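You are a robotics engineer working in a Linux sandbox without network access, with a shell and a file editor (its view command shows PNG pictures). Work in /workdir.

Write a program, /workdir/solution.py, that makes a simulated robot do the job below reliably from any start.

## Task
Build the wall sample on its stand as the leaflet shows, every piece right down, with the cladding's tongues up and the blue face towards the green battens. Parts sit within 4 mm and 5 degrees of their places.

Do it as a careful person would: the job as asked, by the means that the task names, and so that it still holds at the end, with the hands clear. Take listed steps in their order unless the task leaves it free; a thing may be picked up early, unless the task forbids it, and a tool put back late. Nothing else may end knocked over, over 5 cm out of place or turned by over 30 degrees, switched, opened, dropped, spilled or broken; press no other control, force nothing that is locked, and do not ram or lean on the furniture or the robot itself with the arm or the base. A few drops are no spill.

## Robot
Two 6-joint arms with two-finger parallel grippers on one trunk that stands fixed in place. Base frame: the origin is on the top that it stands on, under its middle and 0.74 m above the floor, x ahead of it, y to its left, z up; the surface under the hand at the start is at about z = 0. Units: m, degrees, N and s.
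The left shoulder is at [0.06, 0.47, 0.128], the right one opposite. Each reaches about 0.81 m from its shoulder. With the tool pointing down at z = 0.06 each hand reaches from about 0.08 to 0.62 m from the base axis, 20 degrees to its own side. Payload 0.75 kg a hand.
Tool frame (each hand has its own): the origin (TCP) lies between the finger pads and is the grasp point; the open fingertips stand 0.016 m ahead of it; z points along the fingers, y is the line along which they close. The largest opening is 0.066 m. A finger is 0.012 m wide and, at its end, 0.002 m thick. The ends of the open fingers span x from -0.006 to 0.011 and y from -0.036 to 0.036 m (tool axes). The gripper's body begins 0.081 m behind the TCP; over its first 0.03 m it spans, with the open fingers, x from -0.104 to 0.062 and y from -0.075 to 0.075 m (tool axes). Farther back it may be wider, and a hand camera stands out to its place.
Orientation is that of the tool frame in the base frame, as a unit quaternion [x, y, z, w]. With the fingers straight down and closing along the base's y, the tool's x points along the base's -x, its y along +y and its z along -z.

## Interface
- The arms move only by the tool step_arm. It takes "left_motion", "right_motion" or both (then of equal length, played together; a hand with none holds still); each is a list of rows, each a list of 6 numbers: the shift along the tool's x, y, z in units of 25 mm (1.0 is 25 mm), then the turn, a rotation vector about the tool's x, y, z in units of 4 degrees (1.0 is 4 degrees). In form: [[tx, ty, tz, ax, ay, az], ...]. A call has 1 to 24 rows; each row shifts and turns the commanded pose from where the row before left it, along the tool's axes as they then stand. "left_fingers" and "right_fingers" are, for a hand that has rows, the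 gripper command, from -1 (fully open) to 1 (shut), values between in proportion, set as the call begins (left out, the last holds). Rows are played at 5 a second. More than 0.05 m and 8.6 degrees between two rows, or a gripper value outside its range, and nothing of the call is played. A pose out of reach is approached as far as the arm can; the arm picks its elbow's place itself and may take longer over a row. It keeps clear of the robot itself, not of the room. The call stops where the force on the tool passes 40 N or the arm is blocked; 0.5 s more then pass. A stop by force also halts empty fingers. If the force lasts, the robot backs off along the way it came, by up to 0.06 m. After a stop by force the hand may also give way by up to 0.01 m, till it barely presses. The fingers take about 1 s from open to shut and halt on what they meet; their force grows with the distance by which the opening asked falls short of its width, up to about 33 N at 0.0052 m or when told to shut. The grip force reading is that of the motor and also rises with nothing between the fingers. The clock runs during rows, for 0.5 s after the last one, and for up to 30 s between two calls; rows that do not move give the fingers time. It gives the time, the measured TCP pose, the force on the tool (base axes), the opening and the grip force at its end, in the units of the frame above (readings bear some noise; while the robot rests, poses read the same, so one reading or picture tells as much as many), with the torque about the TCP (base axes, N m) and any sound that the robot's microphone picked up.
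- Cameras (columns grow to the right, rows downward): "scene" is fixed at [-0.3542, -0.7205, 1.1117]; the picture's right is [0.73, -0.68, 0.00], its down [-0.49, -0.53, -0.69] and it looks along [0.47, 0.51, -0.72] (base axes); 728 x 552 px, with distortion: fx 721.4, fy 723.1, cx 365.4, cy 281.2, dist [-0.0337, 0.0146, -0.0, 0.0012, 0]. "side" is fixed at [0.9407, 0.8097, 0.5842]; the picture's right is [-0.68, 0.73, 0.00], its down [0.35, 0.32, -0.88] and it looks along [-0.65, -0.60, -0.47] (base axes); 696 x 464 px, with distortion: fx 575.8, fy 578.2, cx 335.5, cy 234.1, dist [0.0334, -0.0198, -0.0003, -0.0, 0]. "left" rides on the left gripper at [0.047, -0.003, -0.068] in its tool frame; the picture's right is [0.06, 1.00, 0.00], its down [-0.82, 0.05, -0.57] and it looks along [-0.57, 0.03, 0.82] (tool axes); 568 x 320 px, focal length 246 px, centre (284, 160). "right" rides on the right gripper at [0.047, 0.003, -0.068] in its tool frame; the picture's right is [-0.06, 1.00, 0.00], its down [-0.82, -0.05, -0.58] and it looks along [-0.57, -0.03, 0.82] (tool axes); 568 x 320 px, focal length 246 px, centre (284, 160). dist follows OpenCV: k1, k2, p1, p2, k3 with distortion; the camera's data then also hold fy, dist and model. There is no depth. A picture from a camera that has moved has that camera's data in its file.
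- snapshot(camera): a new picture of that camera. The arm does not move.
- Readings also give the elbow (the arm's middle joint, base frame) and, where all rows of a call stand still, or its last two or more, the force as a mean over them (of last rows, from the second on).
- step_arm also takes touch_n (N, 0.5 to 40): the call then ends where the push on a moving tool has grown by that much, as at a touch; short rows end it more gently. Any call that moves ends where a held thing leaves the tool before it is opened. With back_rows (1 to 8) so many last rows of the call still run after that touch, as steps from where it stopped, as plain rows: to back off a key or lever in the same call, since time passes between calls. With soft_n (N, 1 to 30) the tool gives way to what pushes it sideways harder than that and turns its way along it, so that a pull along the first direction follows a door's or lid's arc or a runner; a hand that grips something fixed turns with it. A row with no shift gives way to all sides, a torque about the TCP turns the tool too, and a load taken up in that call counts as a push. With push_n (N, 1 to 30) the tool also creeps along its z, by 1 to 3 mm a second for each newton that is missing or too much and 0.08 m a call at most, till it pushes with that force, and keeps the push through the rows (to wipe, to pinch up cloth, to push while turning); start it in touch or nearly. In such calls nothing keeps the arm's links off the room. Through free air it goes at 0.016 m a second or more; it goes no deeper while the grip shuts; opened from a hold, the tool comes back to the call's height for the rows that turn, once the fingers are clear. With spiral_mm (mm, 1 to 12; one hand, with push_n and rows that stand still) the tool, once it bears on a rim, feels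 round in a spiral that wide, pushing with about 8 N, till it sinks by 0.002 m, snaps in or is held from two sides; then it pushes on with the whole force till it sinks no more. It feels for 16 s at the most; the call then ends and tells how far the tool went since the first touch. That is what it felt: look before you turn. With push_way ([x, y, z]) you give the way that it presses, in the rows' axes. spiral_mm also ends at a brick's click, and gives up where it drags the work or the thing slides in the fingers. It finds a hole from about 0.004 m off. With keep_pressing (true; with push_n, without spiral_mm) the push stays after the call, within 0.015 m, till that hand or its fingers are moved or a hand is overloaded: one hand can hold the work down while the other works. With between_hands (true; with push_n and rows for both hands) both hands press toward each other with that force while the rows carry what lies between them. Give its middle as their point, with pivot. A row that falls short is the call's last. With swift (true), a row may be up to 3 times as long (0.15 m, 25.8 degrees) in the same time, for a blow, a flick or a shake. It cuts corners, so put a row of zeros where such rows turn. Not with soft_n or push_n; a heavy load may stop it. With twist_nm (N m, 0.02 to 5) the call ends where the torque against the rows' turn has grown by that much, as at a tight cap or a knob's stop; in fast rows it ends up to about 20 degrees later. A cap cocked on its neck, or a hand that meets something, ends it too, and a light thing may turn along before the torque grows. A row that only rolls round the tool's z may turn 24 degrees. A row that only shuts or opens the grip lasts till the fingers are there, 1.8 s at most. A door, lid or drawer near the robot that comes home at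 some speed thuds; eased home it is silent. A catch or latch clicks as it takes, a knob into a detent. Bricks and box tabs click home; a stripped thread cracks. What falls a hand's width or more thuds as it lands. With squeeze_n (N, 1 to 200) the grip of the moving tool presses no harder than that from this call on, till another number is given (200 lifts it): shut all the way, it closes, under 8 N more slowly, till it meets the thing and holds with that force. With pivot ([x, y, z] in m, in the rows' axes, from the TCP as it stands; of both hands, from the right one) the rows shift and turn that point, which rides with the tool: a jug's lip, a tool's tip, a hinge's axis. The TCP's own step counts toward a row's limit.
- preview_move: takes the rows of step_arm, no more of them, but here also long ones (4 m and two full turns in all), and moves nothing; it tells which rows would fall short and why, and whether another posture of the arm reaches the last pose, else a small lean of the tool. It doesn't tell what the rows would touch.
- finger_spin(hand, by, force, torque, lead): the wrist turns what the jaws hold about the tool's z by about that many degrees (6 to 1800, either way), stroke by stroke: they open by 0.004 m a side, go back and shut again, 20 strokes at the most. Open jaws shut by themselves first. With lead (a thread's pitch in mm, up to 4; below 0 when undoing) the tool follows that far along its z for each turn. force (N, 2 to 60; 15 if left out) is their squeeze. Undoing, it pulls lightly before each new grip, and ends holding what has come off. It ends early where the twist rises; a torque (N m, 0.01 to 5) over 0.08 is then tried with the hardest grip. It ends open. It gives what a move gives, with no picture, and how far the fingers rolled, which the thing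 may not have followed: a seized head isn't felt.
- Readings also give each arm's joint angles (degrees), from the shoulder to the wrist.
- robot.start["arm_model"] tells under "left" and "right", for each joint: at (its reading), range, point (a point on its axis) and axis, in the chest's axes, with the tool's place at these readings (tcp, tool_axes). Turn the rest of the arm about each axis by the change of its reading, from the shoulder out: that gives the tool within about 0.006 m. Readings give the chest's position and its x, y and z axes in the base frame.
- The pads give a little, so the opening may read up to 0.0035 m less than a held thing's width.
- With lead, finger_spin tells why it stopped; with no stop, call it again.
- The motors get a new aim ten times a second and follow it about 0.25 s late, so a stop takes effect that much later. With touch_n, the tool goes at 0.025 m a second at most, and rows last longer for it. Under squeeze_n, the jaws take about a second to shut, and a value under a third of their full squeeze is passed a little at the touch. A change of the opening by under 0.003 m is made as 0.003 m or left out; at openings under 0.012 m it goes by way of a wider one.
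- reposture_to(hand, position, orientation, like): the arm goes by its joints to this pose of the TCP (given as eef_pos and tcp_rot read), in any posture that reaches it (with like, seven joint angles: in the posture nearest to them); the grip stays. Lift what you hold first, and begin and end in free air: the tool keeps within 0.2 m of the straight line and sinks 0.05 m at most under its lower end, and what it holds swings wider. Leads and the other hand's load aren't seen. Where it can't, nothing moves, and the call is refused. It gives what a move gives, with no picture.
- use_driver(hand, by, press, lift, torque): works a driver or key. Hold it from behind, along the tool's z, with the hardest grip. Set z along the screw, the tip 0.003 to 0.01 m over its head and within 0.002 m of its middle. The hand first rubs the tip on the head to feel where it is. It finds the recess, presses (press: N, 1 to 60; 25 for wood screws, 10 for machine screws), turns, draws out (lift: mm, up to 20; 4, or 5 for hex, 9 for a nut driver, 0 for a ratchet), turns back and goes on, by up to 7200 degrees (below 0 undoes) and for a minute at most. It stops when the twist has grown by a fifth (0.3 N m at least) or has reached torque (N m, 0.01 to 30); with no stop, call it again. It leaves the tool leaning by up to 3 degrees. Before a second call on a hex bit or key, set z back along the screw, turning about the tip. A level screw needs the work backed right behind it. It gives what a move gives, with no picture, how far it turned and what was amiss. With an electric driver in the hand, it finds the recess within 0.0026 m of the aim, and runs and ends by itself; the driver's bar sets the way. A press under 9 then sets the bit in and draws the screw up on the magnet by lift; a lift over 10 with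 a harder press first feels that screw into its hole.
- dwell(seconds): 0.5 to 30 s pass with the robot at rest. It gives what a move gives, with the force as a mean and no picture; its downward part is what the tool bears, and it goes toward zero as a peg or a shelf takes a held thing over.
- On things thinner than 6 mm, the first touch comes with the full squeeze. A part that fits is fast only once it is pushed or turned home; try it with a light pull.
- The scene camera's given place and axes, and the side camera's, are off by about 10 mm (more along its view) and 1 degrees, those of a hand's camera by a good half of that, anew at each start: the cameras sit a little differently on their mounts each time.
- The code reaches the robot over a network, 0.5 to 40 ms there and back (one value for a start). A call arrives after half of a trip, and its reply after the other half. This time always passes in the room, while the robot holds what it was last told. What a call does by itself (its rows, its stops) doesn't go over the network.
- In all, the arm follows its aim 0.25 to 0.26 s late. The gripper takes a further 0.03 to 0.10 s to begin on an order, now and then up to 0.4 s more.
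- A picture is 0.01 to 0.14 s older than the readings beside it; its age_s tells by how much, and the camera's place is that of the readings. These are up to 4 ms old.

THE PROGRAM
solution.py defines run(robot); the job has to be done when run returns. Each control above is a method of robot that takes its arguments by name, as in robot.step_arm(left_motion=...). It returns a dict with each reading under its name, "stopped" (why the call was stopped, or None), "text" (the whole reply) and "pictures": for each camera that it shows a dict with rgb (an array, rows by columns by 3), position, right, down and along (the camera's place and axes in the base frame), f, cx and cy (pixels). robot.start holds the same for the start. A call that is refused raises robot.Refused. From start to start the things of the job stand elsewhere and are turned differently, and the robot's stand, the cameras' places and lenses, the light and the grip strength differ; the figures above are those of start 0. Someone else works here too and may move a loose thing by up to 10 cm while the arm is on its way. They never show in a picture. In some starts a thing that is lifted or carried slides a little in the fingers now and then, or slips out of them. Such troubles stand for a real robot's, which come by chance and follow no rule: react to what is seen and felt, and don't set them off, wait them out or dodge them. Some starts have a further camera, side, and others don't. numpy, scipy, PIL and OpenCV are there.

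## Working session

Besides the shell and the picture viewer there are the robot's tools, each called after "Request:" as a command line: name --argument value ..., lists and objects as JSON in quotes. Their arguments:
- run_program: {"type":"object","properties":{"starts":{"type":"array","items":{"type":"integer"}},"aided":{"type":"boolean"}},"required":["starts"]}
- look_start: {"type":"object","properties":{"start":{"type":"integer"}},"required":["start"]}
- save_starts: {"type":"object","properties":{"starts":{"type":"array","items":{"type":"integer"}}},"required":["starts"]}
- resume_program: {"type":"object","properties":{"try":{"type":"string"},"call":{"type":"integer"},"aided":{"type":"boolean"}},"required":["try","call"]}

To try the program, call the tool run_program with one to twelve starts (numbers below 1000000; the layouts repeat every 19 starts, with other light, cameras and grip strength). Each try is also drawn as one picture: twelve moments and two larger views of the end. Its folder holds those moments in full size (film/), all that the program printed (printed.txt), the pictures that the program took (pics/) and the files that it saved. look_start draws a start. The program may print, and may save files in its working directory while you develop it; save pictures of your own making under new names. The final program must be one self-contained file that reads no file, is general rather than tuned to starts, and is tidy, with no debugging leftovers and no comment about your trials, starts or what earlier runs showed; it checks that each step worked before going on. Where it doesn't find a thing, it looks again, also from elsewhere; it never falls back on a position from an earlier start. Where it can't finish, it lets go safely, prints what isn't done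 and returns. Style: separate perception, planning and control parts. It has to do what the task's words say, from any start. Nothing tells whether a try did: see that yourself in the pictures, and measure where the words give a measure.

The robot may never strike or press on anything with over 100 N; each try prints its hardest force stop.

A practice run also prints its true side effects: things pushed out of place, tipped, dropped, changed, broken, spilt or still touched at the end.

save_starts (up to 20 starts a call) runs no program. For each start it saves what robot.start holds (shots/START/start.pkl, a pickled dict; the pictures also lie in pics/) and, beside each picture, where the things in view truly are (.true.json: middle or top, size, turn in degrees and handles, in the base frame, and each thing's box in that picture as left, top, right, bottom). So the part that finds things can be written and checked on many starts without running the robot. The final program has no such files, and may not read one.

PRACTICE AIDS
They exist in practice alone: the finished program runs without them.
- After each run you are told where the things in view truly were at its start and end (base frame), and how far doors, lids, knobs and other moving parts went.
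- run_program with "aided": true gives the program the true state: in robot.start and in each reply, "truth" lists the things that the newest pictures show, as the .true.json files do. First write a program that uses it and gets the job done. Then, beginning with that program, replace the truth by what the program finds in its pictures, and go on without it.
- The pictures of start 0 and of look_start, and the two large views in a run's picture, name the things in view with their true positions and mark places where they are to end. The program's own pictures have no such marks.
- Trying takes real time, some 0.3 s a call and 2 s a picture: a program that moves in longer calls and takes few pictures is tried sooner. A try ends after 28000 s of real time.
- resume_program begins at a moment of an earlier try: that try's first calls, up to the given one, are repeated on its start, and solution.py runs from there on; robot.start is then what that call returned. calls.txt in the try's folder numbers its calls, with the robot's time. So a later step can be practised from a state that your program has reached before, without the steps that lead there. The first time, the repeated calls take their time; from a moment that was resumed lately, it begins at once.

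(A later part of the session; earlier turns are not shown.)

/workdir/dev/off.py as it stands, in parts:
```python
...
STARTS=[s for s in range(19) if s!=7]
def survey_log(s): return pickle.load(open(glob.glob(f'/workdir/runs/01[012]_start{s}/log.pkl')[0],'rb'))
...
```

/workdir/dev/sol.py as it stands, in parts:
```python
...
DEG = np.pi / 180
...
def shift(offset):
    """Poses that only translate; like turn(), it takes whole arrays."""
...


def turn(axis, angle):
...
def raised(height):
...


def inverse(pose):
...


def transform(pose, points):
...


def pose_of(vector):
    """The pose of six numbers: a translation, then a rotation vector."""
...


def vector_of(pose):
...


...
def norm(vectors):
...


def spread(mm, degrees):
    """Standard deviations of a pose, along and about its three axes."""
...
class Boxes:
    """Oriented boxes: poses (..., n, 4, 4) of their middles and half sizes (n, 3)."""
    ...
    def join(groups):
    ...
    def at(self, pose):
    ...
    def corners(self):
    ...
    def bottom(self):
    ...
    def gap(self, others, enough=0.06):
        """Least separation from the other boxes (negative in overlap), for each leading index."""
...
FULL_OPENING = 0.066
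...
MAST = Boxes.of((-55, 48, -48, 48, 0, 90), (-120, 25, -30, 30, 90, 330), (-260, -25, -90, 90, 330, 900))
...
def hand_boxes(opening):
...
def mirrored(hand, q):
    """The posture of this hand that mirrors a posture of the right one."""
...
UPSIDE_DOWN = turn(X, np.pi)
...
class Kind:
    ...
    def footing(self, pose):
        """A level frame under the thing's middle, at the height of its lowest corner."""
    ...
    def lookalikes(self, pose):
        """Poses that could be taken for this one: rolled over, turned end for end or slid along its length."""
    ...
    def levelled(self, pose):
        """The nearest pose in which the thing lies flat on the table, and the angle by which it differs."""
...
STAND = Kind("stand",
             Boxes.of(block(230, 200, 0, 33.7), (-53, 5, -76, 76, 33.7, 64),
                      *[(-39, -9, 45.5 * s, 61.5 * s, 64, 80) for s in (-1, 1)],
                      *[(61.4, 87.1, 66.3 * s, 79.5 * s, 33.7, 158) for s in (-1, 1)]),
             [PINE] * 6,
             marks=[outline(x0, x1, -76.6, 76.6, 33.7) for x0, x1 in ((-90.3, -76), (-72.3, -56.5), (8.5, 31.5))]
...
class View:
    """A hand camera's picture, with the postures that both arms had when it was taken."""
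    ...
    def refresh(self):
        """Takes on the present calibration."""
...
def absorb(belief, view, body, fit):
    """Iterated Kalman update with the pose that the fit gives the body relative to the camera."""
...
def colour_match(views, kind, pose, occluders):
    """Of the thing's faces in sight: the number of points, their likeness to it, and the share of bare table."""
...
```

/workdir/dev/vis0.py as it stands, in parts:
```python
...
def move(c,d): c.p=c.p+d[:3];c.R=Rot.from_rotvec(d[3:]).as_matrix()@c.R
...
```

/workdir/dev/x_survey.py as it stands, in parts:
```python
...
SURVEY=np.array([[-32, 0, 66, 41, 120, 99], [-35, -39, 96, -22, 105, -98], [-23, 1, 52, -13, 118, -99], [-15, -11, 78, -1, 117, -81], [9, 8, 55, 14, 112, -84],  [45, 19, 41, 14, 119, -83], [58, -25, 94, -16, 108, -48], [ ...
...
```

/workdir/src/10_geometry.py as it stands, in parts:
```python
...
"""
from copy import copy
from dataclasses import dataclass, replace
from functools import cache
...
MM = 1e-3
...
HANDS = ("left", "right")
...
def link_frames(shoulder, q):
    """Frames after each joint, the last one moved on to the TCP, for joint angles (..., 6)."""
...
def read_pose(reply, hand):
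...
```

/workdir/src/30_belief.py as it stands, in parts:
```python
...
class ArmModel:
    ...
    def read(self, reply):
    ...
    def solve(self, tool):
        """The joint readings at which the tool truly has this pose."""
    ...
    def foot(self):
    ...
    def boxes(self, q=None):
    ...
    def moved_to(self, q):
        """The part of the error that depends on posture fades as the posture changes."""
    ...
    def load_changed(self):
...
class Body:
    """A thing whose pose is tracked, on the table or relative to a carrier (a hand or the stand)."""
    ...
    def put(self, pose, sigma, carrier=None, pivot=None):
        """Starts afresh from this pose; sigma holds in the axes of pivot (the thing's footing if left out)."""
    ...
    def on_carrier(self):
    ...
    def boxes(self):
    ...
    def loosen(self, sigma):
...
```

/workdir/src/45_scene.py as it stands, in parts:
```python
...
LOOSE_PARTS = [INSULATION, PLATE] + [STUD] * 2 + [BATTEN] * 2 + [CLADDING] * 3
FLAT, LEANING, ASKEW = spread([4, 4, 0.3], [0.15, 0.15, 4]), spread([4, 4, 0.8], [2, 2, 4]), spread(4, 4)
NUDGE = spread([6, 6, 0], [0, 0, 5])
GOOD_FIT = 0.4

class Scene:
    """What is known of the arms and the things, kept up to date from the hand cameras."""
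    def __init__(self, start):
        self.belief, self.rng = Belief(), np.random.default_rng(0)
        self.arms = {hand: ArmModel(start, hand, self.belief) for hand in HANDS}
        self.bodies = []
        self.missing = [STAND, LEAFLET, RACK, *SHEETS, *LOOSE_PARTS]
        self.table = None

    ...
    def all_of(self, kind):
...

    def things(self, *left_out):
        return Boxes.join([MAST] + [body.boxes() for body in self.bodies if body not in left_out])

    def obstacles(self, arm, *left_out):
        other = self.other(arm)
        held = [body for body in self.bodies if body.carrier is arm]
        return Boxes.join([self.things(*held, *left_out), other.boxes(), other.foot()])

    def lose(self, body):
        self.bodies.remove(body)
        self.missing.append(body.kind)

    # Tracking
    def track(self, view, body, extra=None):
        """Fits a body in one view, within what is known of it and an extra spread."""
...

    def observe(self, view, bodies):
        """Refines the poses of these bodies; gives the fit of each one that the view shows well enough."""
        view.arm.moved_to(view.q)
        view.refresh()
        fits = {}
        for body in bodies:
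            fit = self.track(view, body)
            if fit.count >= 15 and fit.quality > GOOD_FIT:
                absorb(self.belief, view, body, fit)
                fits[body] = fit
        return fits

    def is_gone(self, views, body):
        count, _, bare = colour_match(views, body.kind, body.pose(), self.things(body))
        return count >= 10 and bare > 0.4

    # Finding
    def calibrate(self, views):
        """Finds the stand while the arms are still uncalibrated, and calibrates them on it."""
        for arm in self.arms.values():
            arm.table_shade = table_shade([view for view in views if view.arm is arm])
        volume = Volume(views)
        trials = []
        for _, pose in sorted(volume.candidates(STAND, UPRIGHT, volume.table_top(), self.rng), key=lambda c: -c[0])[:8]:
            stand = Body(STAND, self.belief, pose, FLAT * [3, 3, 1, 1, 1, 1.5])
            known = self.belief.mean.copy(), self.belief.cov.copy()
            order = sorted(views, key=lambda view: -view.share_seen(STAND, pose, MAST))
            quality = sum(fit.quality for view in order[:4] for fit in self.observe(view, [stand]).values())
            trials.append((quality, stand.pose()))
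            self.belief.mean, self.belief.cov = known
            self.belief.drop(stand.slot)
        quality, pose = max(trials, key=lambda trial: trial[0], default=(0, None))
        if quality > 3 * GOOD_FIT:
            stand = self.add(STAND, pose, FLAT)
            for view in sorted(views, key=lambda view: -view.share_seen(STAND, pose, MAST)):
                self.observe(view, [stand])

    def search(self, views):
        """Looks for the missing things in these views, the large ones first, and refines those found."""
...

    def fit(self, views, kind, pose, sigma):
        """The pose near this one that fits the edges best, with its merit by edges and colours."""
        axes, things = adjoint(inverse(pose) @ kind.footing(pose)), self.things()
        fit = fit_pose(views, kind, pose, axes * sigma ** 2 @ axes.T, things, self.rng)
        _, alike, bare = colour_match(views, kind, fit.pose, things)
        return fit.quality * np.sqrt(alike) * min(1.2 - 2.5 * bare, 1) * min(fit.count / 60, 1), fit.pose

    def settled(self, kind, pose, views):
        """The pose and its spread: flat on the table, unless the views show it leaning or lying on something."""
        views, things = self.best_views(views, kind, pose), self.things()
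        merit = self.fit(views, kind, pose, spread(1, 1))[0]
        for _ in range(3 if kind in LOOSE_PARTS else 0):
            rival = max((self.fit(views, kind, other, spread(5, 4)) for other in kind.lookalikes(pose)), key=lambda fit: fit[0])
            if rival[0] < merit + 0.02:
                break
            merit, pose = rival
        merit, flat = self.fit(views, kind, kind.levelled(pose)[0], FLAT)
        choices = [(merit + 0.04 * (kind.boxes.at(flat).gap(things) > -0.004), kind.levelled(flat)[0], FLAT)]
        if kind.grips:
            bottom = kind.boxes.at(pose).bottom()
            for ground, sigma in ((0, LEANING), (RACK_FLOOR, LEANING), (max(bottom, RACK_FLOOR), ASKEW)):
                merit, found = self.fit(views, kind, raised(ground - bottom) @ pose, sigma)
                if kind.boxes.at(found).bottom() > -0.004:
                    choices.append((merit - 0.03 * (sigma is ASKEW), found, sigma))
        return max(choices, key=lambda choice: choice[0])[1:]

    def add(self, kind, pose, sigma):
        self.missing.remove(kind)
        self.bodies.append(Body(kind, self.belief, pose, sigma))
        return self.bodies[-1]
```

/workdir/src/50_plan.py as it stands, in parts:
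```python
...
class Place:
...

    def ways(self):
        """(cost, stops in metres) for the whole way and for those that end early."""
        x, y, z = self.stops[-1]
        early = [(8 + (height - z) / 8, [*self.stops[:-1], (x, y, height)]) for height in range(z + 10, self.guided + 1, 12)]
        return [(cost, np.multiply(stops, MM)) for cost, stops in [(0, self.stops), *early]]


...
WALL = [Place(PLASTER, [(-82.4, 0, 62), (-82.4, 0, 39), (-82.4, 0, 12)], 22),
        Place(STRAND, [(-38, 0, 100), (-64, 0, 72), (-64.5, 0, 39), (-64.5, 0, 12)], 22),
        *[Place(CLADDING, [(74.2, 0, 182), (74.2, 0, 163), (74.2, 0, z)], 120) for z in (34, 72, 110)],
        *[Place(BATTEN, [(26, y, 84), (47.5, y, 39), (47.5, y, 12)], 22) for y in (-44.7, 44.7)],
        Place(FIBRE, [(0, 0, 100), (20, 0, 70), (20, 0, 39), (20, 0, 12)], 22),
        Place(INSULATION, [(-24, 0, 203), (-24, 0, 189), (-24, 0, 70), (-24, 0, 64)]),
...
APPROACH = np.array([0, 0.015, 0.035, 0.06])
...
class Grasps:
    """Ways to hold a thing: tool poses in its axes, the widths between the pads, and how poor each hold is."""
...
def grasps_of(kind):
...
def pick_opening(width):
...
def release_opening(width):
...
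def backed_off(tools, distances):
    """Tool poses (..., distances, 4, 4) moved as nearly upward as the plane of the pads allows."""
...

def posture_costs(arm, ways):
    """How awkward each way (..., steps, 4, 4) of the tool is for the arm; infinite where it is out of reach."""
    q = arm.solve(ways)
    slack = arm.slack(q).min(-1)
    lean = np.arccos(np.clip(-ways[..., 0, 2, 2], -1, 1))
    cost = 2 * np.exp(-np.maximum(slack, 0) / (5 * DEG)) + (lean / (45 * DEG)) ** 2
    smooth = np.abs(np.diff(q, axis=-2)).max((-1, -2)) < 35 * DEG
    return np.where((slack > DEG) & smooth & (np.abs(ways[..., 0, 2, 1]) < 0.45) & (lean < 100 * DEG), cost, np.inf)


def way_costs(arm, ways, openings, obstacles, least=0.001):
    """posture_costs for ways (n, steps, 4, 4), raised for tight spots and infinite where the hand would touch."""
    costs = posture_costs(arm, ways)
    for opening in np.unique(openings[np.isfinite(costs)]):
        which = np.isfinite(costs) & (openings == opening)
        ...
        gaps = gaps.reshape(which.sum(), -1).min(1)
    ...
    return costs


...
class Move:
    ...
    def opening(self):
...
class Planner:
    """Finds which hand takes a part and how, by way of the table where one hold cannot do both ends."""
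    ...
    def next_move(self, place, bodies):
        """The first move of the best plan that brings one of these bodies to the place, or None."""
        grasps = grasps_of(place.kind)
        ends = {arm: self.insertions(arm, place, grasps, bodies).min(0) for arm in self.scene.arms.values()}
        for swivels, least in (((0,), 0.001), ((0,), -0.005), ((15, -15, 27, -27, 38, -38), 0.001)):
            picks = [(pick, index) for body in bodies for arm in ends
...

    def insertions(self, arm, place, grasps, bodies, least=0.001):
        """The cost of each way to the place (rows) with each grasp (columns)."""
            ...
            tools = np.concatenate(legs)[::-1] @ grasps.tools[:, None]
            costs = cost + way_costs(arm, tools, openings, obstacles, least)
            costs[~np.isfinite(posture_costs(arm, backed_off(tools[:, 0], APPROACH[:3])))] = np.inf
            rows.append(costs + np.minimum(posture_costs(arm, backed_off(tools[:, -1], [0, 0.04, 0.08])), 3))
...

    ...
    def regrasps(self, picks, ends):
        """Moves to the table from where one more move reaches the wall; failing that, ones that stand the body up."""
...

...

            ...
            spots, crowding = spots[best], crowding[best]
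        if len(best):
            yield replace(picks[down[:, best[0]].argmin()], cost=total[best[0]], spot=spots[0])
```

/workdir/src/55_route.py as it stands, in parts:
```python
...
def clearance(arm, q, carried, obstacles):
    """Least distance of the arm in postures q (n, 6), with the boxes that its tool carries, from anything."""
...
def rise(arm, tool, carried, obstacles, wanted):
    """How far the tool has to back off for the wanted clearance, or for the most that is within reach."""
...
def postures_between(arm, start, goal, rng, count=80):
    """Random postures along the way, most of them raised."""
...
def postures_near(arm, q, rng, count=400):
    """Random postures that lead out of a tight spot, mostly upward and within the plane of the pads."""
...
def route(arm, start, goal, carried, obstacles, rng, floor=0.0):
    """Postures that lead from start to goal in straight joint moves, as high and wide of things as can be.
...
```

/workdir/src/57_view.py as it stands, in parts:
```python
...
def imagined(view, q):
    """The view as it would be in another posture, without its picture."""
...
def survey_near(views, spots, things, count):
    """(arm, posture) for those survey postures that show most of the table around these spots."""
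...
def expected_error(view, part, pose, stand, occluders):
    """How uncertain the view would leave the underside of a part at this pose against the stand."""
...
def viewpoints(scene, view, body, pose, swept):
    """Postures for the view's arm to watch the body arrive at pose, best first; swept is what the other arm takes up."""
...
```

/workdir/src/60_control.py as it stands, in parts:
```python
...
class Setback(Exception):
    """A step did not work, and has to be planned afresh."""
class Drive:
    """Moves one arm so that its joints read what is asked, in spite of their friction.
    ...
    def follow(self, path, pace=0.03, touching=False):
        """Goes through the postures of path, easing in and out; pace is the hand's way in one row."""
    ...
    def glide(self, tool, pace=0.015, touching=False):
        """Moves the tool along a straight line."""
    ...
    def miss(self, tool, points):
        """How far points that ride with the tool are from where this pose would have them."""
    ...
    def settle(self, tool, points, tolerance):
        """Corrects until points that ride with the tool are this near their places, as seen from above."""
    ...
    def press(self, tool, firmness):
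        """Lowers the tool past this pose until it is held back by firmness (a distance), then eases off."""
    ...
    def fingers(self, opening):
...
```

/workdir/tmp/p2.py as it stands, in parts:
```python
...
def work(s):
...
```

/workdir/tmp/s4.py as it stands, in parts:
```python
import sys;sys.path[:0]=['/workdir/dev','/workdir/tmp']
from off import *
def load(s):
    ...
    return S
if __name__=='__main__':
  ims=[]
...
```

```bash
cd /workdir && python3 - <<'EOF'
p='/workdir/src/45_scene.py'
s=open(p).read()
s=s.replace('''NUDGE = spread([6, 6, 0], [0, 0, 5])
''','''NUDGE, CREEP = spread([7, 7, 1], [1, 1, 5]), spread([0.4, 0.4, 0], [0, 0, 0.15])
GRIPPED, SLIP, WOBBLE = spread([2, 0.7, 2], [0.7, 2, 0.7]), spread([6, 0.5, 6], [0.5, 7, 0.5]), spread([0.4, 0.2, 0.4], [0.15, 0.4, 0.15])
''')
s=s.replace('''        self.bodies = []
        self.missing''','''        self.bodies, self.lost = [], []
        self.missing''')
s=s.replace('''    def things(self, *left_out):
        return Boxes.join([MAST] + [body.boxes() for body in self.bodies if body not in left_out])

    def obstacles(self, arm, *left_out):
        other = self.other(arm)
        held = [body for body in self.bodies if body.carrier is arm]
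        return Boxes.join([self.things(*held, *left_out), other.boxes(), other.foot()])

    def lose(self, body):
        self.bodies.remove(body)
        self.missing.append(body.kind)
''','''    def on(self, carrier):
        return [body for body in self.bodies if body.carrier is carrier]

    def things(self, *left_out):
        return Boxes.join([MAST] + [body.boxes() for body in self.bodies if body not in left_out and body.carrier not in self.lost])

    def obstacles(self, arm):
        other = self.other(arm)
        return Boxes.join([self.things(*self.on(arm)), other.boxes(), other.foot()])

    def carried(self, arm):
        """The hand and what it holds, in the tool's axes."""
        return Boxes.join([hand_boxes(arm.opening)] + [body.kind.boxes.at(body.on_carrier()) for body in self.on(arm)])

    def lose(self, body):
        body.put(body.pose(), FLAT)
        self.bodies.remove(body)
        self.lost.append(body)
        self.missing.append(body.kind)
''')
s=s.replace('''    def observe(self, view, bodies):
        """Refines the poses of these bodies; gives the fit of each one that the view shows well enough."""
        view.arm.moved_to(view.q)
        view.refresh()
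        fits = {}
        for body in bodies:
            fit = self.track(view, body)
            if fit.count >= 15 and fit.quality > GOOD_FIT:
                absorb(self.belief, view, body, fit)
                fits[body] = fit
        return fits

    def is_gone(self, views, body):
        count, _, bare = colour_match(views, body.kind, body.pose(), self.things(body))
        return count >= 10 and bare > 0.4
''','''    def observe(self, view, bodies, may_move=False):
        """Refines the poses of these bodies; gives the quality of the fit for each one that should be in sight."""
        view.arm.moved_to(view.q)
        view.refresh()
        qualities = {}
        for body in bodies:
            fit = self.track(view, body)
            if fit.count < 15:
                continue
            if may_move:
                doubt = SLIP if isinstance(body.carrier, ArmModel) else NUDGE
                moved = self.track(view, body, doubt)
                if moved.quality > GOOD_FIT and moved.quality > fit.quality + 0.04 + 3 / fit.count:
                    body.loosen(2 * doubt)
                    fit = moved
            if fit.quality > GOOD_FIT:
                absorb(self.belief, view, body, fit)
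            qualities[body] = fit.quality
        return qualities

    def is_gone(self, view, body):
        count, _, bare = colour_match([view], body.kind, body.pose(), self.things(body))
        return count >= 10 and bare > 0.4

    def check_table(self, view):
        """Follows the things on the table, and counts those as missing that are plainly not where they were."""
        for body, quality in self.observe(view, self.on(None), may_move=True).items():
            if quality < GOOD_FIT and self.is_gone(view, body):
                self.lose(body)

    def likeliest(self, views, kind, pose, margin):
        """This pose, or a lookalike of it that fits better by the margin."""
        merit = self.fit(views, kind, pose, spread(1, 1))[0]
        for _ in range(3 if kind in LOOSE_PARTS else 0):
            rival = max((self.fit(views, kind, other, spread(5, 4)) for other in kind.lookalikes(pose)), key=lambda fit: fit[0])
            if rival[0] < merit + margin:
                break
            merit, pose = rival
        return pose

    def reconsider(self, view, body):
        """Tells from close by whether a loose body lies as was thought, and corrects it if not."""
        self.bodies.remove(body)
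        pose = self.likeliest([view], body.kind, body.pose(), 0.1)
        self.bodies.append(body)
        if not np.allclose(pose, body.pose()):
            body.put(pose, LEANING)
''')
s=s.replace('''quality = sum(fit.quality for view in order[:4] for fit in self.observe(view, [stand]).values())''','''quality = sum(q for view in order[:4] for q in self.observe(view, [stand]).values() if q > GOOD_FIT)''')
s=s.replace('''        merit = self.fit(views, kind, pose, spread(1, 1))[0]
        for _ in range(3 if kind in LOOSE_PARTS else 0):
            rival = max((self.fit(views, kind, other, spread(5, 4)) for other in kind.lookalikes(pose)), key=lambda fit: fit[0])
            if rival[0] < merit + 0.02:
                break
            merit, pose = rival
        merit, flat =''','''        pose = self.likeliest(views, kind, pose, 0.02)
        merit, flat =''')
s=s.replace('''        self.missing.remove(kind)
        self.bodies.append(Body(kind, self.belief, pose, sigma))
        return self.bodies[-1]
''','''        body = next((body for body in self.lost if body.kind is kind), None) or Body(kind, self.belief, pose, sigma)
        body.put(pose, sigma)
        self.lost = [other for other in self.lost if other is not body]
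        self.missing.remove(kind)
        self.bodies.append(body)
        return body
''')
open(p,'w').write(s)

p='/workdir/src/50_plan.py'
s=open(p).read()
s=s.replace('''        ends = {arm: self.insertions(arm, place, grasps, bodies).min(0) for arm in self.scene.arms.values()}
        for swivels''','''        ends = self.ends(place, bodies)
        for swivels''')
s=s.replace('''    def insertions(self''','''    def way_in(self, move, place):
        """The stops on the best way to the place for the body as the hand really holds it, or None."""
        held = Grasps(inverse(move.body.on_carrier())[None], np.array([move.width]), 0)
        costs = self.insertions(move.arm, place, held, [move.body], -0.001, -0.5 * DEG)[:, 0]
        return place.ways()[costs.argmin()][1] if np.isfinite(costs.min()) else None

    def spot_for(self, move, place):
        """Where to set down the body as the hand really holds it, or None."""
        held = replace(move, cost=0, grasp=inverse(move.body.on_carrier()))
        if move.spot is not None:
            way = backed_off(move.spot @ held.grasp, APPROACH)[None]
            free = move.body.kind.boxes.at(move.spot).gap(self.scene.things(move.body)) > 0.01
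            if free and np.isfinite(posture_costs(move.arm, way, -0.5 * DEG)):
                return move.spot
        return next((regrasp.spot for regrasp in self.regrasps([held], self.ends(place, [move.body]))), None)

    def push(self, body, pose):
        """The arm and the tool pose with which shut fingers best press the body down to this pose, or None."""
        high_end = np.sign(body.pose()[2, Y]) * (abs(body.pose()[2, Y]) > DEG) * 0.4 * body.kind.boxes.halves[-1, Y]
        yaw, lean, roll = np.mgrid[0:360:30, 0:31:10, 0:360:30].reshape(3, -1) * DEG
        tools = pose @ shift([0, high_end, body.kind.height]) @ turn(Z, yaw) @ turn(Y, lean) @ turn(Z, roll) @ UPSIDE_DOWN @ raised(-0.016)
        ways = raised(np.linspace(0, body.pose()[2, 3] - pose[2, 3] + 0.025, 5)) @ tools[:, None]
        options = [(cost, arm, tool) for arm in self.scene.arms.values()
                   for cost, tool in zip(way_costs(arm, ways, np.zeros(len(ways)), self.scene.things(body)), tools)]
        cost, arm, tool = min(options, key=lambda option: option[0])
        return (arm, tool) if np.isfinite(cost) else None

    def ends(self, place, bodies):
        return {arm: self.insertions(arm, place, grasps_of(place.kind), bodies).min(0) for arm in self.scene.arms.values()}

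    def insertions(self''')
s=s.replace('def insertions(self, arm, place, grasps, bodies, least=0.001):','def insertions(self, arm, place, grasps, bodies, least=0.001, spare=DEG):')
s=s.replace('''way_costs(arm, tools, openings, obstacles, least)
            costs[~np.isfinite(posture_costs(arm, backed_off(tools[:, 0], APPROACH[:3])))]''','''way_costs(arm, tools, openings, obstacles, least, spare)
            costs[~np.isfinite(posture_costs(arm, backed_off(tools[:, 0], APPROACH[:3]), spare))]''')
s=s.replace('def posture_costs(arm, ways):','def posture_costs(arm, ways, spare=DEG):').replace('(slack > DEG) & smooth','(slack > spare) & smooth')
s=s.replace('def way_costs(arm, ways, openings, obstacles, least=0.001):','def way_costs(arm, ways, openings, obstacles, least=0.001, spare=DEG):').replace('costs = posture_costs(arm, ways)\n','costs = posture_costs(arm, ways, spare)\n')
s=s.replace('''        if len(best):
            yield''','''        if len(best) and np.isfinite(total[best[0]]):
            yield''')
open(p,'w').write(s)
EOF
cat > src/65_skills.py <<'EOF'
# ---- Skills --------------------------------------------------------------------------

FINGERTIPS = np.array([[x, 0, z] for x in (-0.02, 0.02) for z in (-0.02, 0.016)])
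SHUT_HAND = hand_boxes(0)
STRIDE, JAM = 0.011, 0.0035


class Skills:
    """Moves under the eyes of the hand cameras; each raises Setback where it does not work."""

    def __init__(self, robot):
        self.robot, self.scene = robot, Scene(robot.start)
        self.arms = list(self.scene.arms.values())
        self.drives = {arm: Drive(robot, arm) for arm in self.arms}

    def picture(self, arm):
        return View(self.robot.snapshot(camera=arm.hand)["pictures"][arm.hand], arm, self.scene.other(arm))

    # Getting about

    def go(self, arm, goal, floor=0.0):
        scene = self.scene
        path = route(arm, arm.q, goal, scene.carried(arm), scene.obstacles(arm), scene.rng, floor)
        if path is None:
            raise Setback(f"there is no free route for the {arm.hand} arm")
        for posture in path:
            room = clearance(arm, np.array([arm.q, posture]), scene.carried(arm), scene.obstacles(arm)).min()
            self.drives[arm].follow([posture], 0.035 if room > 0.035 else 0.025)

    def park(self, arm):
        goal = mirrored(arm.hand, PARKED)
        if np.abs(arm.q - goal).max() > 3 * DEG:
            self.go(arm, goal, SURVEY_HEIGHT if self.scene.missing else 0)

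    def back_off(self, arm):
        """Lifts the hand, with what it holds, clear of what is around it."""
        scene = self.scene
        distance = rise(arm, arm.pose(), scene.carried(arm) if scene.on(arm) else SHUT_HAND, scene.obstacles(arm), 0.03)
        start = arm.pose()
        for part in [0.012, distance] if distance > 0.02 else [distance] if distance else []:
            self.drives[arm].glide(backed_off(start, [part])[0], touching=part < distance)

    def tour(self, stops):
        """Pictures from these (arm, posture) stops, high over the table."""
        views = []
        for arm, posture in stops:
            try:
                self.park(self.scene.other(arm))
                self.go(arm, posture, SURVEY_HEIGHT)
                views.append(self.picture(arm))
            except Setback as reason:
                print(f"Leaving out one view: {reason}.")
        return views

    # Taking and setting down

    def take(self, move):
        arm, body, drive = move.arm, move.body, self.drives[move.arm]
        self.park(self.scene.other(arm))
        drive.fingers(move.opening())
        planned = move.tool()
        hover = rise(arm, planned, SHUT_HAND, body.boxes(), 0.03)
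        self.go(arm, arm.solve(backed_off(planned, [hover])[0]))
        body.loosen(LEANING / 2)
        view = self.picture(arm)
        self.scene.check_table(view)
        if body in self.scene.bodies:
            self.scene.reconsider(view, body)

        def aim(distance):
            change = vector_of(inverse(planned) @ move.tool())
            if body not in self.scene.bodies or norm(change[:3]) > 0.012 or norm(change[3:]) > 10 * DEG:
                raise Setback("it is not where it was")
            return backed_off(move.tool(), [distance])[0]

        near = max(hover - 0.024, 0)
        drive.settle(aim(near), FINGERTIPS, 0.002)
        self.confirm(arm, body)
        drive.settle(aim(near), FINGERTIPS, 0.0012)
        for distance in np.linspace(near, 0, int(near / STRIDE) + 2)[1:]:
            drive.glide(aim(distance), touching=True)
            if drive.miss(aim(distance), FINGERTIPS)[:, Z].mean() > JAM:
                raise Setback("the fingers met something")
        self.confirm(arm, body)
        drive.settle(aim(0), FINGERTIPS, 0.0015)
        self.grip(move)
        self.back_off(arm)
        self.watch(body, arm)

    def confirm(self, arm, body):
        body.loosen(2 * CREEP)
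        view = self.picture(arm)
        if self.scene.observe(view, [body], may_move=True).get(body, 1) < GOOD_FIT and self.scene.is_gone(view, body):
            self.scene.lose(body)

    def grip(self, move):
        """Shuts the fingers; the pads square the body, which keeps its place within their plane."""
        arm, body = move.arm, move.body
        self.drives[arm].fingers(0)
        if not -0.006 < arm.opening - move.width < 0.002:
            self.drives[arm].fingers(move.opening())
            self.scene.lose(body)
            raise Setback("the fingers did not close on it")
        slid = vector_of(inverse(arm.pose()) @ move.tool()) * [1, 0, 1, 0, 1, 0]
        body.put(arm.pose() @ pose_of(slid) @ inverse(move.grasp), GRIPPED + abs(move.swivel) * SLIP, arm, arm.pose())
        arm.load_changed()

    def watch(self, body, *arms):
        """Takes new pictures of a held body and of the stand."""
        stands = self.scene.all_of(STAND)
        if body.carrier.opening < 0.005:
            raise Setback("it slipped out of the fingers")
        body.loosen(WOBBLE)
        for stand in stands:
            stand.loosen(CREEP)
        for arm in arms:
            self.scene.observe(self.picture(arm), [*stands, body], may_move=True)

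    def let_go(self, body, opening, carrier=None):
        arm = body.carrier
        self.drives[arm].fingers(opening)
        body.put(body.pose(), LEANING / 2, carrier)
        arm.load_changed()

    def set_down(self, move, spot):
        arm, body, drive = move.arm, move.body, self.drives[move.arm]

        def aim(height):
            return raised(height) @ spot @ inverse(body.on_carrier())

        self.park(self.scene.other(arm))
        self.go(arm, arm.solve(aim(0.03)))
        self.watch(body, arm)
        drive.settle(aim(0.007), body.kind.boxes.at(body.on_carrier()).corners()[0], 0.0015)
        drive.press(aim(0), 0.002)
        self.let_go(body, pick_opening(move.width))
        body.put(body.kind.levelled(body.pose())[0], FLAT)
        self.back_off(arm)
        self.scene.check_table(self.picture(arm))

    # Fitting parts

    def post_observer(self, arm, body, poses):
        """Brings the other hand to where it sees the body pass through these poses."""
        scene, observer = self.scene, self.scene.other(arm)
        self.drives[observer].fingers(FULL_OPENING)
        tools = poses @ inverse(body.on_carrier())
        postures = [arm.q, *arm.solve(np.r_[tools, raised([0.04]) @ tools[-1]])]
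        swept = Boxes.join([arm.foot(), body.kind.boxes.at(poses[0]), *[arm.boxes(q) for q in postures]])
        for posture in viewpoints(scene, self.picture(observer), body, poses[-2], swept)[:4]:
            try:
                return self.go(observer, posture)
            except Setback as reason:
                print(f"Trying another viewpoint: {reason}.")

    def insert(self, move, stops):
        """Leads the held body through the stops (in the stand's axes) and lets go of it at the last."""
        arm, body, drive = move.arm, move.body, self.drives[move.arm]
        stand, observer = self.scene.all_of(STAND)[0], self.scene.other(arm)

        def aim(stop):
            return stand.pose() @ shift(stop) @ inverse(body.on_carrier())

        def underside():
            return transform(body.on_carrier(), body.kind.boxes.corners()[0, ::2])

        def line_up(stop):
            for _ in range(4):
                drive.settle(aim(stop), underside(), 0.0008)
                self.watch(body, observer)
                if norm(drive.miss(aim(stop), underside()) * [1, 1, 0.3]).max() < 0.0011:
                    break

        def advance(a, b):
            for stop in np.linspace(a, b, int(norm(b - a) / STRIDE) + 2)[1:]:
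                drive.glide(aim(stop), touching=True)
                self.watch(body, observer)
                if drive.miss(aim(stop), underside())[:, Z].max() > JAM:
                    return False
            return True

        self.go(arm, arm.solve(aim(stops[0])))
        self.post_observer(arm, body, stand.pose() @ shift(stops))
        self.watch(body, arm, observer)
        drive.glide(aim(stops[0]))
        for a, b in zip(stops[1:], stops[2:]):
            for attempt in range(6):
                aside = self.scene.rng.normal(0, 0.0007 * (attempt > 1), 3) * [1, 1, 0]
                line_up(a + aside)
                if advance(a, b):
                    break
                drive.glide(aim(a), touching=True)
                if attempt == 2:
                    self.post_observer(arm, body, stand.pose() @ shift(stops))
            else:
                raise Setback("it does not go in")
        drive.press(aim(stops[-1]), 0.003) if move.pressed else None
        self.watch(body, observer)
        self.let_go(body, release_opening(move.width), stand)
        self.back_off(arm)

    def push_down(self, arm, tool, height):
        """Presses with shut fingers from this height above the tool pose down to it."""
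        drive = self.drives[arm]
        self.park(self.scene.other(arm))
        drive.fingers(0)
        self.go(arm, arm.solve(raised(height + 0.02) @ tool))
        drive.settle(raised(height + 0.006) @ tool, FINGERTIPS, 0.0015)
        for level in np.linspace(height, 0, int(height / STRIDE) + 2):
            drive.glide(raised(level) @ tool, touching=True)
            if drive.miss(raised(level) @ tool, FINGERTIPS)[:, Z].mean() > JAM:
                break
        drive.press(arm.pose(), 0.005)
        self.back_off(arm)


EOF
```

```text
(no output)
```

```bash
cd /workdir && python3 - <<'EOF'
p='/workdir/src/45_scene.py'
s=open(p).read()
s=s.replace('''    def likeliest(self, views, kind, pose, margin):
        """This pose, or a lookalike of it that fits better by the margin."""
        merit = self.fit(views, kind, pose, spread(1, 1))[0]
        for _ in range(3 if kind in LOOSE_PARTS else 0):
            rival = max((self.fit(views, kind, other, spread(5, 4)) for other in kind.lookalikes(pose)), key=lambda fit: fit[0])
''','''    def likeliest(self, views, kind, pose, margin, *left_out):
        """This pose, or a lookalike of it that fits better by the margin."""
        merit = self.fit(views, kind, pose, spread(1, 1), *left_out)[0]
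        for _ in range(3 if kind in LOOSE_PARTS else 0):
            rival = max((self.fit(views, kind, other, spread(5, 4), *left_out) for other in kind.lookalikes(pose)), key=lambda fit: fit[0])
''')
s=s.replace('''        self.bodies.remove(body)
        pose = self.likeliest([view], body.kind, body.pose(), 0.1)
        self.bodies.append(body)
        if not np.allclose(pose, body.pose()):
            body.put(pose, LEANING)
''','''        pose = self.likeliest([view], body.kind, body.pose(), 0.1, body)
        if not np.allclose(pose, body.pose()):
            body.put(pose, LEANING)

    def find_released(self, views, body, pose):
        """Finds a body that was let go at this pose or somewhere above it; gives the merit of the fit."""
        for view in views:
            self.observe(view, [body.carrier], may_move=True)
        heights = np.arange(0, max(body.pose()[2, 3] - pose[2, 3], 0) + 0.004, 0.008)
        fits = [self.fit(views, body.kind, raised(height) @ pose, spread([1, 1.5, 3], 1.2), body) for height in heights]
        merit, found = max(fits, key=lambda fit: fit[0])
        body.put(found, spread(1, 0.7), body.carrier)
        for view in views:
            self.observe(view, [body])
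        return merit
''')
s=s.replace('''    def fit(self, views, kind, pose, sigma):''','''    def fit(self, views, kind, pose, sigma, *left_out):''').replace('kind.footing(pose)), self.things()','kind.footing(pose)), self.things(*left_out)')
open(p,'w').write(s)
p='/workdir/src/65_skills.py'
s=open(p).read()
s=s.replace('''    def insert(self, move, stops):
        """Leads the held body through the stops (in the stand's axes) and lets go of it at the last."""''','''    def insert(self, move, stops, right_down):
        """Leads the held body through the stops (in the stand's axes) and lets go of it at the last."""''')
s=s.replace('''        drive.press(aim(stops[-1]), 0.003) if move.pressed else None
''','''        if right_down:
            drive.press(aim(stops[-1]), 0.003)
''')
open(p,'w').write(s)
p='/workdir/src/10_geometry.py'
s=open(p).read()
s=s.replace('from copy import copy\n','from contextlib import suppress\nfrom copy import copy\n')
open(p,'w').write(s)
EOF
cat > src/70_job.py <<'EOF'
# ======================================================================================
# The job
# ======================================================================================

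class Unfinished(Exception):
    """The job cannot go on."""


class Job:
    ATTEMPTS = 9

    def __init__(self, robot):
        self.skills = Skills(robot)
        self.scene, self.arms = self.skills.scene, self.skills.arms
        self.planner = Planner(self.scene)
        self.built = []
        self.unfound = 0

    def build(self):
        self.survey()
        for place in WALL:
            self.install(place)

    # Finding things

    def whole_table(self, scatter):
        """Stops for a tour over the whole table, scattered by this angle around the usual ones."""
        return [(arm, np.clip(q + self.scene.rng.uniform(-1, 1, 6) * [1, 0, 0, 1, 0, 3] * scatter, *arm.range))
                for arm in self.arms for q in mirrored(arm.hand, SURVEY)]

    def survey(self):
        for arm in self.arms:
            with suppress(Setback):
                self.skills.drives[arm].follow([arm.q - [0, 14 * DEG, 0, 0, 0, 0]])
        for scatter in (0, 8 * DEG, 12 * DEG):
            views = self.skills.tour(self.whole_table(scatter))
            if STAND in self.scene.missing:
                self.scene.calibrate(views)
            if STAND not in self.scene.missing:
                self.scene.search(views)
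            if not self.scene.missing:
                break
        if STAND in self.scene.missing:
            raise Unfinished("the stand was not found")
        self.unfound = len(self.scene.missing)

    def loose(self, kind):
        """The loose bodies of a kind, after a search for whatever has gone missing."""
        scene = self.scene

        def at_hand():
            return [body for body in scene.all_of(kind) if body.carrier is None and STAND not in scene.missing]

        views = []
        for scatter in (None, 0, 10 * DEG):
            if at_hand() and len(scene.missing) <= self.unfound:
                break
            if scatter is not None:
                views += self.skills.tour(self.whole_table(scatter))
            elif scene.lost:
                spots = [body.pose()[:3, 3] for body in scene.lost]
                views += self.skills.tour(survey_near([self.skills.picture(arm) for arm in self.arms], spots, scene.things(), 7))
            for view in views:
                scene.check_table(view)
            if views:
                scene.search(views)
        self.unfound = len(scene.missing)
        if not at_hand():
            raise Unfinished(f"the {'stand' if STAND in scene.missing else kind.name} was not found")
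        return at_hand()

    # Building

    def install(self, place):
        for _ in range(self.ATTEMPTS):
            bodies = self.loose(place.kind)
            move = self.planner.next_move(place, bodies)
            if move is None:
                self.scene.lose(bodies[0])
                continue
            try:
                self.transfer(move, place)
            except Setback as reason:
                print(f"Trying the {place.kind.name} again: {reason}.")
                self.recover(move, place)
            if move.body.carrier is not None and self.seat(move.body, place):
                self.built.append(move.body)
                return
        raise Unfinished(f"the {place.kind.name} could not be fitted")

    def transfer(self, move, place):
        """Takes the body into the wall or, where this hold does not allow that, to a better spot on the table."""
        self.skills.take(move)
        stops = self.planner.way_in(move, place) if move.spot is None else None
        if stops is None:
            self.put_by(move, place)
        else:
            self.skills.insert(move, stops, np.allclose(stops[-1], place.pose()[:3, 3]))

    def put_by(self, move, place):
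        spot = self.planner.spot_for(move, place)
        if spot is None:
            raise Setback("there is no room to set it down")
        self.skills.set_down(move, spot)

    def recover(self, move, place):
        """Frees the hand after a setback."""
        arm, body = move.arm, move.body
        for _ in range(4):
            try:
                if body.carrier is arm and arm.opening < 0.005:
                    self.skills.let_go(body, move.width, self.scene.all_of(STAND)[0])
                self.skills.back_off(arm)
                if body.carrier is arm:
                    self.put_by(replace(move, spot=None), place)
                return
            except Setback as reason:
                print(f"Freeing the {arm.hand} hand again: {reason}.")
        if body.carrier is arm:
            raise Unfinished(f"the {place.kind.name} could not be set down")

    def seat(self, body, place):
        """Checks that a body that was let go sits in its place, and presses it down where it stands proud."""
        stand = body.carrier
        for pushes_left in (2, 1, 0):
            if norm(body.on_carrier()[:2, 3] - place.pose()[:2, 3]) > 0.012:
                break
            merit = self.scene.find_released([self.skills.picture(arm) for arm in self.arms], body, stand.pose() @ place.pose())
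            error = place.error(body.on_carrier())
            if merit < 0.1:
                break
            if norm(error[:2]) < 0.003 and error[Z] < 0.002 and norm(error[3:]) < 3 * DEG:
                return True
            push = self.planner.push(body, stand.pose() @ place.pose())
            if not pushes_left or push is None or norm(error[:2]) > 0.005:
                body.put(body.pose(), LEANING)
                return False
            with suppress(Setback):
                self.skills.push_down(*push, max(error[Z], 0))
        self.scene.lose(body)
        return False

    def stand_clear(self):
        for arm in self.arms:
            with suppress(Setback):
                self.skills.park(arm)


def run(robot):
    job = Job(robot)
    try:
        job.build()
        print("The wall sample is built.")
    except Unfinished as reason:
        print(f"Not done, as {reason}. Still to be fitted: {', '.join(place.kind.name for place in WALL[len(job.built):])}.")
    job.stand_clear()
EOF
python3 - <<'EOF'
p='/workdir/src/50_plan.py'
s=open(p).read()
s=s.replace('''    def ways(self):''','''    def error(self, pose):
        """How far the part's middle is shifted and turned from this place."""
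        middle = shift(self.kind.middle)
        return vector_of(inverse(self.pose() @ middle) @ pose @ middle)

    def ways(self):''')
open(p,'w').write(s)
EOF
cat > dev/mock.py <<'EOF'
"""Runs the job on a perfect kinematic robot with perfect perception: tests planning only."""
import sys;sys.path[:0]=['/workdir/dev','/workdir/tmp']
from s4 import *
import traceback
class Mock:
    Refused=RuntimeError
    def __init__(s,start):
        s.start=start;s.pose={h:read_pose(start,h) for h in HANDS};s.open={h:.066 for h in HANDS};s.calls=0;s.pics=0;s.rows=0;s.width=0;s.worst=[]
    def step_arm(s,**k):
        s.calls+=1
        for h in HANDS:
            if f'{h}_motion' in k:
                for r in k[f'{h}_motion']: s.pose[h]=s.pose[h]@pose_of(np.array(r)*Drive.ROW_UNITS);s.rows+=1
            if f'{h}_fingers' in k: s.open[h]=max(.033*(1-k[f'{h}_fingers']),s.width)
        r=dict(stopped=None,text='')
        for h in HANDS: r.update({f'{h}_eef_pos':s.pose[h][:3,3],f'{h}_tcp_rot':Rotation.from_matrix(s.pose[h][:3,:3]).as_quat(),f'{h}_gripper_width':s.open[h]})
        return r
def work(s,verbose=False):
    D=survey_log(s);R=Mock(D['start']);S=load(s);S.lost=[];S.rng=np.random.default_rng(int(os.environ.get('SEED',0)));out=[f'{s}:'];t0=time.time()
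    sol.Scene=lambda start:S
    sol.print=lambda *a:out.append('<<'+' '.join(map(str,a))+'>>')
    Drive.PLAY=np.full(6,1e-9);Drive.learn=lambda *a:None
    Drive.press=lambda d,tool,f:d.glide(tool)
    J=Job(R);K=J.skills
    for a in K.arms:
        a.q=mirrored(a.hand,PARKED);R.pose[a.hand]=link_frames(a.shoulder,a.q)[-1];K.drives[a].aim=R.pose[a.hand]
    def picture(arm):
        R.pics+=1;v=View(D['start']['pictures'][arm.hand],arm,S.other(arm));return imagined(v,arm.q)
    K.picture=picture;S.observe=lambda *a,**k:{};S.reconsider=lambda *a:None;J.survey=lambda:None;S.search=lambda v:[S.add(b.kind,b.pose(),FLAT) for b in list(S.lost)]
    K.tour=lambda stops:[picture(K.arms[0])]
    def fr(views,body,pose): body.put(pose,FLAT,body.carrier);return 1
    S.find_released=fr
    g=K.grip
    def grip(m):
        R.width=m.width;g(m);R.width=0
        out.append(f"{m.body.kind.name[:2]}.{m.arm.hand[0].upper()}{m.width/MM:.0f}@{np.arccos(-m.tool()[2,2])/DEG:.0f}={m.cost:.0f}")
    K.grip=grip
    po=K.post_observer
    def post(arm,body,poses):
        po(arm,body,poses);o=S.other(arm);st=S.all_of(STAND)[0]
        out.append(f'[{expected_error(picture(o),body.kind,poses[-2],st,S.things(body,st))/MM:.1f}]')
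    K.post_observer=post
    r0=sol.route
    def route(arm,a,b,carried,obs,*x):
        p=r0(arm,a,b,carried,obs,*x)
        if p is not None:
            P=np.array([a,*p]);g=clearance(arm,np.concatenate([np.linspace(u,v,40) for u,v in zip(P,P[1:])]),carried,obs)
            if g.min()<.012: out.append(f'(gap {g[0]/MM:.0f}/{g.min()/MM:.0f}/{g[-1]/MM:.0f})')
        return p
    sol.route=route
    try: J.build();J.stand_clear()
    except Exception as e: out.append('FAIL '+(repr(e) if isinstance(e,Unfinished) else traceback.format_exc()))
    sol.route=r0
    return ' '.join(out)+f' calls {R.calls} rows {R.rows} pics {R.pics} {time.time()-t0:.0f}s'
if __name__=='__main__':
    from multiprocessing import Pool
    for o in Pool(2,maxtasksperchild=1).imap(work,list(map(int,sys.argv[1:])) or STARTS,1): print(o,flush=True)
EOF
timeout 550 python3 dev/mock.py 3 16
```

```text
3: pl.L12@7=1 <<Trying the plasterboard again: there is no free route for the left arm.>> <<Freeing the left hand again: there is no free route for the left arm.>> pl.L12@7=0 <<Trying the plasterboard again: there is no free route for the left arm.>> pl.L12@7=0 <<Trying the plasterboard again: there is no free route for the left arm.>> pl.L12@7=0 <<Trying the plasterboard again: there is no free route for the left arm.>> pl.L12@7=0 <<Trying the plasterboard again: there is no free route for the left arm.>> pl.L12@7=0 <<Trying the plasterboard again: there is no free route for the left arm.>> pl.L12@7=0 <<Trying the plasterboard again: there is no free route for the left arm.>> pl.L12@7=0 <<Trying the plasterboard again: there is no free route for the left arm.>> pl.L12@7=0 <<Trying the plasterboard again: there is no free route for the left arm.>> FAIL Unfinished('the plasterboard could not be fitted')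 calls 170 rows 792 pics 54 255s
16: pl.L12@7=3 [1.1] st.L15@14=4 [2.1] cl.R19@14=3 [1.8] cl.R19@7=2 [1.9] cl.R19@7=2 [2.0] ba.L25@0=10 ba.R38@30=4 [1.8] ba.L38@21=3 [1.7] fi.L22@45=25 <<Trying the fibre board again: there is no free route for the left arm.>> fi.R22@0=6 <<Trying the fibre board again: there is no free route for the right arm.>> fi.R22@7=4 (gap 30/9/20) [1.3] in.R60@14=5 [1.5] st.R16@45=6 [1.9] st.R16@45=6 [1.1] (gap 32/4/4) to.R58@7=8 [1.8] (gap 3/3/60) calls 443 rows 3022 pics 259 192s
```

```bash
cd /workdir && python3 - <<'EOF'
p='/workdir/dev/mock.py'
s=open(p).read()
s=s.replace('''        p=r0(arm,a,b,carried,obs,*x)
''','''        t=time.time();p=r0(arm,a,b,carried,obs,*x)
        if p is None or time.time()-t>3:
            pickle.dump((arm,a,b,carried,obs),open(f'/workdir/tmp/route_{s}_{R.calls}.pkl','wb'));out.append(f'(route {R.calls} {time.time()-t:.0f}s)')
        if p is None and os.environ.get('STOP'): raise Unfinished('route')
''')
open(p,'w').write(s)
EOF
STOP=1 timeout 550 python3 dev/mock.py 3 16; cat > tmp/r1.py <<'EOF'
from s4 import *
for f in sorted(glob.glob('/workdir/tmp/route_*.pkl')):
    arm,a,b,c,o=pickle.load(open(f,'rb'));E=np.array([a,b]);rng=np.random.default_rng(0)
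    print(f,(E/DEG).round(),clearance(arm,E,c,o)/MM,c.at(arm.pose(E)).bottom()/MM,arm.pose(E)[:,:3,3])
    for e in E:
        n=postures_near(arm,e,rng);print(len(n),np.percentile(clearance(arm,n,c,o)/MM,[10,50,90]),np.percentile(c.at(arm.pose(n)).bottom()/MM,[10,50,90]))
    n=postures_between(arm,a,b,rng);print(len(n),np.percentile(clearance(arm,n,c,o)/MM,[10,50,90]),np.percentile(c.at(arm.pose(n)).bottom()/MM,[10,50,90]))
    print((clearance(arm,np.linspace(a,b,30),c,o)/MM).round())
EOF
python3 tmp/r1.py
```

```text
3: pl.L12@7=1 (route 10 17s) FAIL Unfinished('route') calls 10 rows 54 pics 4 20s
16: pl.L12@7=3 [1.1] st.L15@14=4 [2.1] cl.R19@14=3 [1.8] cl.R19@7=2 [1.9] cl.R19@7=2 (route 140 4s) [2.0] ba.L25@0=10 ba.R38@30=4 [1.8] ba.L38@21=3 (route 220 3s) [1.7] fi.L22@45=25 (route 248 19s) FAIL Unfinished('route') calls 248 rows 1694 pics 137 78s
/workdir/tmp/route_16_140.pkl [[ 32.  15. 100.  -3.  66. -68.]
 [ 64.  11.  78.   9.  94.  51.]] [33.19 24.  ] [ 45.35 182.21] [[ 0.41 -0.27  0.08]
 [ 0.21 -0.09  0.22]]
100 [36.51 60.   60.  ] [ 49.77 105.68 194.91]
100 [21.34 56.61 60.  ] [175.54 211.47 257.5 ]
80 [-2.41 49.65 60.  ] [ 44.24 184.12 326.41]
[33. 39. 44. 42. 37. 38. 36. 28. 20. 18. 24. 29. 36. 46. 41. 37. 30. 26. 22. 18. 16. 13.  6. -0.  0.  5. 10. 13. 18. 24.]
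/workdir/tmp/route_16_220.pkl [[-34. -22. 122. -14.  98. 138.]
 [-68.  21.  65.  -4.  74.   4.]] [30.83 20.  ] [54.74 84.32] [[ 0.18  0.33  0.19]
 [ 0.24 -0.03  0.22]]
100 [-18.46  -0.67  60.  ] [ 47.95  93.28 160.65]
100 [-16.68  12.19  42.76] [ 84.51 122.01 191.6 ]
80 [-29.34   9.78  60.  ] [ 33.49 133.33 283.81]
[ 31.  33.  34.  36.  38.  40.  41.  43.  45.  38.  27.  18.   6.  -6. -18. -30. -32. -23.  -8.   8.  13.   4.  -5.  -7.  -7.   2.   3.   4.   7.  20.]
/workdir/tmp/route_16_248.pkl [[-41.  22.  75. -33. 117. -51.]
 [-61.  47.  37.  10.  53. 160.]] [32.66 23.  ] [56.47 30.  ] [[ 0.27  0.16  0.21]
 [ 0.41 -0.13  0.18]]
100 [-10.77  38.39  60.  ] [ 10.44  75.08 150.68]
100 [-31.04   7.8   32.22] [-26.21  30.36  82.42]
80 [-38.32  15.14  60.  ] [-14.25 127.7  269.37]
[ 33.  19.  10.  -1.  -9. -10.  -9.  -5.  -2.   1.   3.   5.   7.   6.   5.   4.   3.  -2.  -8. -14. -20. -23. -25. -26. -27. -19.  -9.  -0.  10.  23.]
/workdir/tmp/route_3_10.pkl [[-38.  -7. 102.  -4.  91. -39.]
 [-59.  13.  83.  -6.  89. -56.]] [31.81 23.15] [91.15 61.92] [[0.29 0.27 0.2 ]
 [0.25 0.1  0.18]]
100 [ 6.36 29.84 41.78] [ 95.16 135.41 192.37]
100 [ 9.94 35.32 60.  ] [ 57.87  99.36 150.16]
80 [-18.22  23.73  60.  ] [ 53.29 141.4  258.18]
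[ 32.  26.  24.  19.  16.  11.   6.   3.  -3.  -8. -12.  -9. -12.  -7.  -1.   2.   7.  12.  16.  20.  25.  30.  35.  37.  36.  34.  33.  31.  29.  23.]
```

```bash
cd /workdir && cat > tmp/r2.py <<'EOF'
from s4 import *
import cProfile,pstats
arm,a,b,c,o=pickle.load(open('/workdir/tmp/route_3_10.pkl','rb'));q=np.linspace(a,b,320);print(len(c.halves),len(o.halves))
t=time.time();clearance(arm,q,c,o);print(time.time()-t)
cProfile.run('for i in range(20): clearance(arm,q,c,o)','/workdir/tmp/p.out');pstats.Stats('/workdir/tmp/p.out').sort_stats('tottime').print_stats(8)
EOF
python3 tmp/r2.py | tail -20
```

```text
19 60
0.19300556182861328
Sat Dec 26 10:51:07 2026    /workdir/tmp/p.out

         13863 function calls in 1.499 seconds

   Ordered by: internal time
   List reduced from 63 to 8 due to restriction <8>

   ncalls  tottime  percall  cumtime  percall filename:lineno(function)
       80    0.406    0.005    1.353    0.017 /workdir/dev/sol.py:150(gap)
       80    0.322    0.004    0.471    0.006 /workdir/dev/sol.py:162(separation)
       80    0.291    0.004    0.298    0.004 /workdir/dev/sol.py:133(local)
      620    0.262    0.000    0.262    0.000 {method 'reduce' of 'numpy.ufunc' objects}
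      120    0.045    0.000    0.045    0.000 /workdir/dev/sol.py:113(at)
       80    0.042    0.001    0.042    0.001 {method 'nonzero' of 'numpy.ndarray' objects}
       20    0.026    0.001    1.498    0.075 /workdir/dev/sol.py:1318(clearance)
       40    0.018    0.000    0.047    0.001 /workdir/dev/sol.py:204(link_frames)
```

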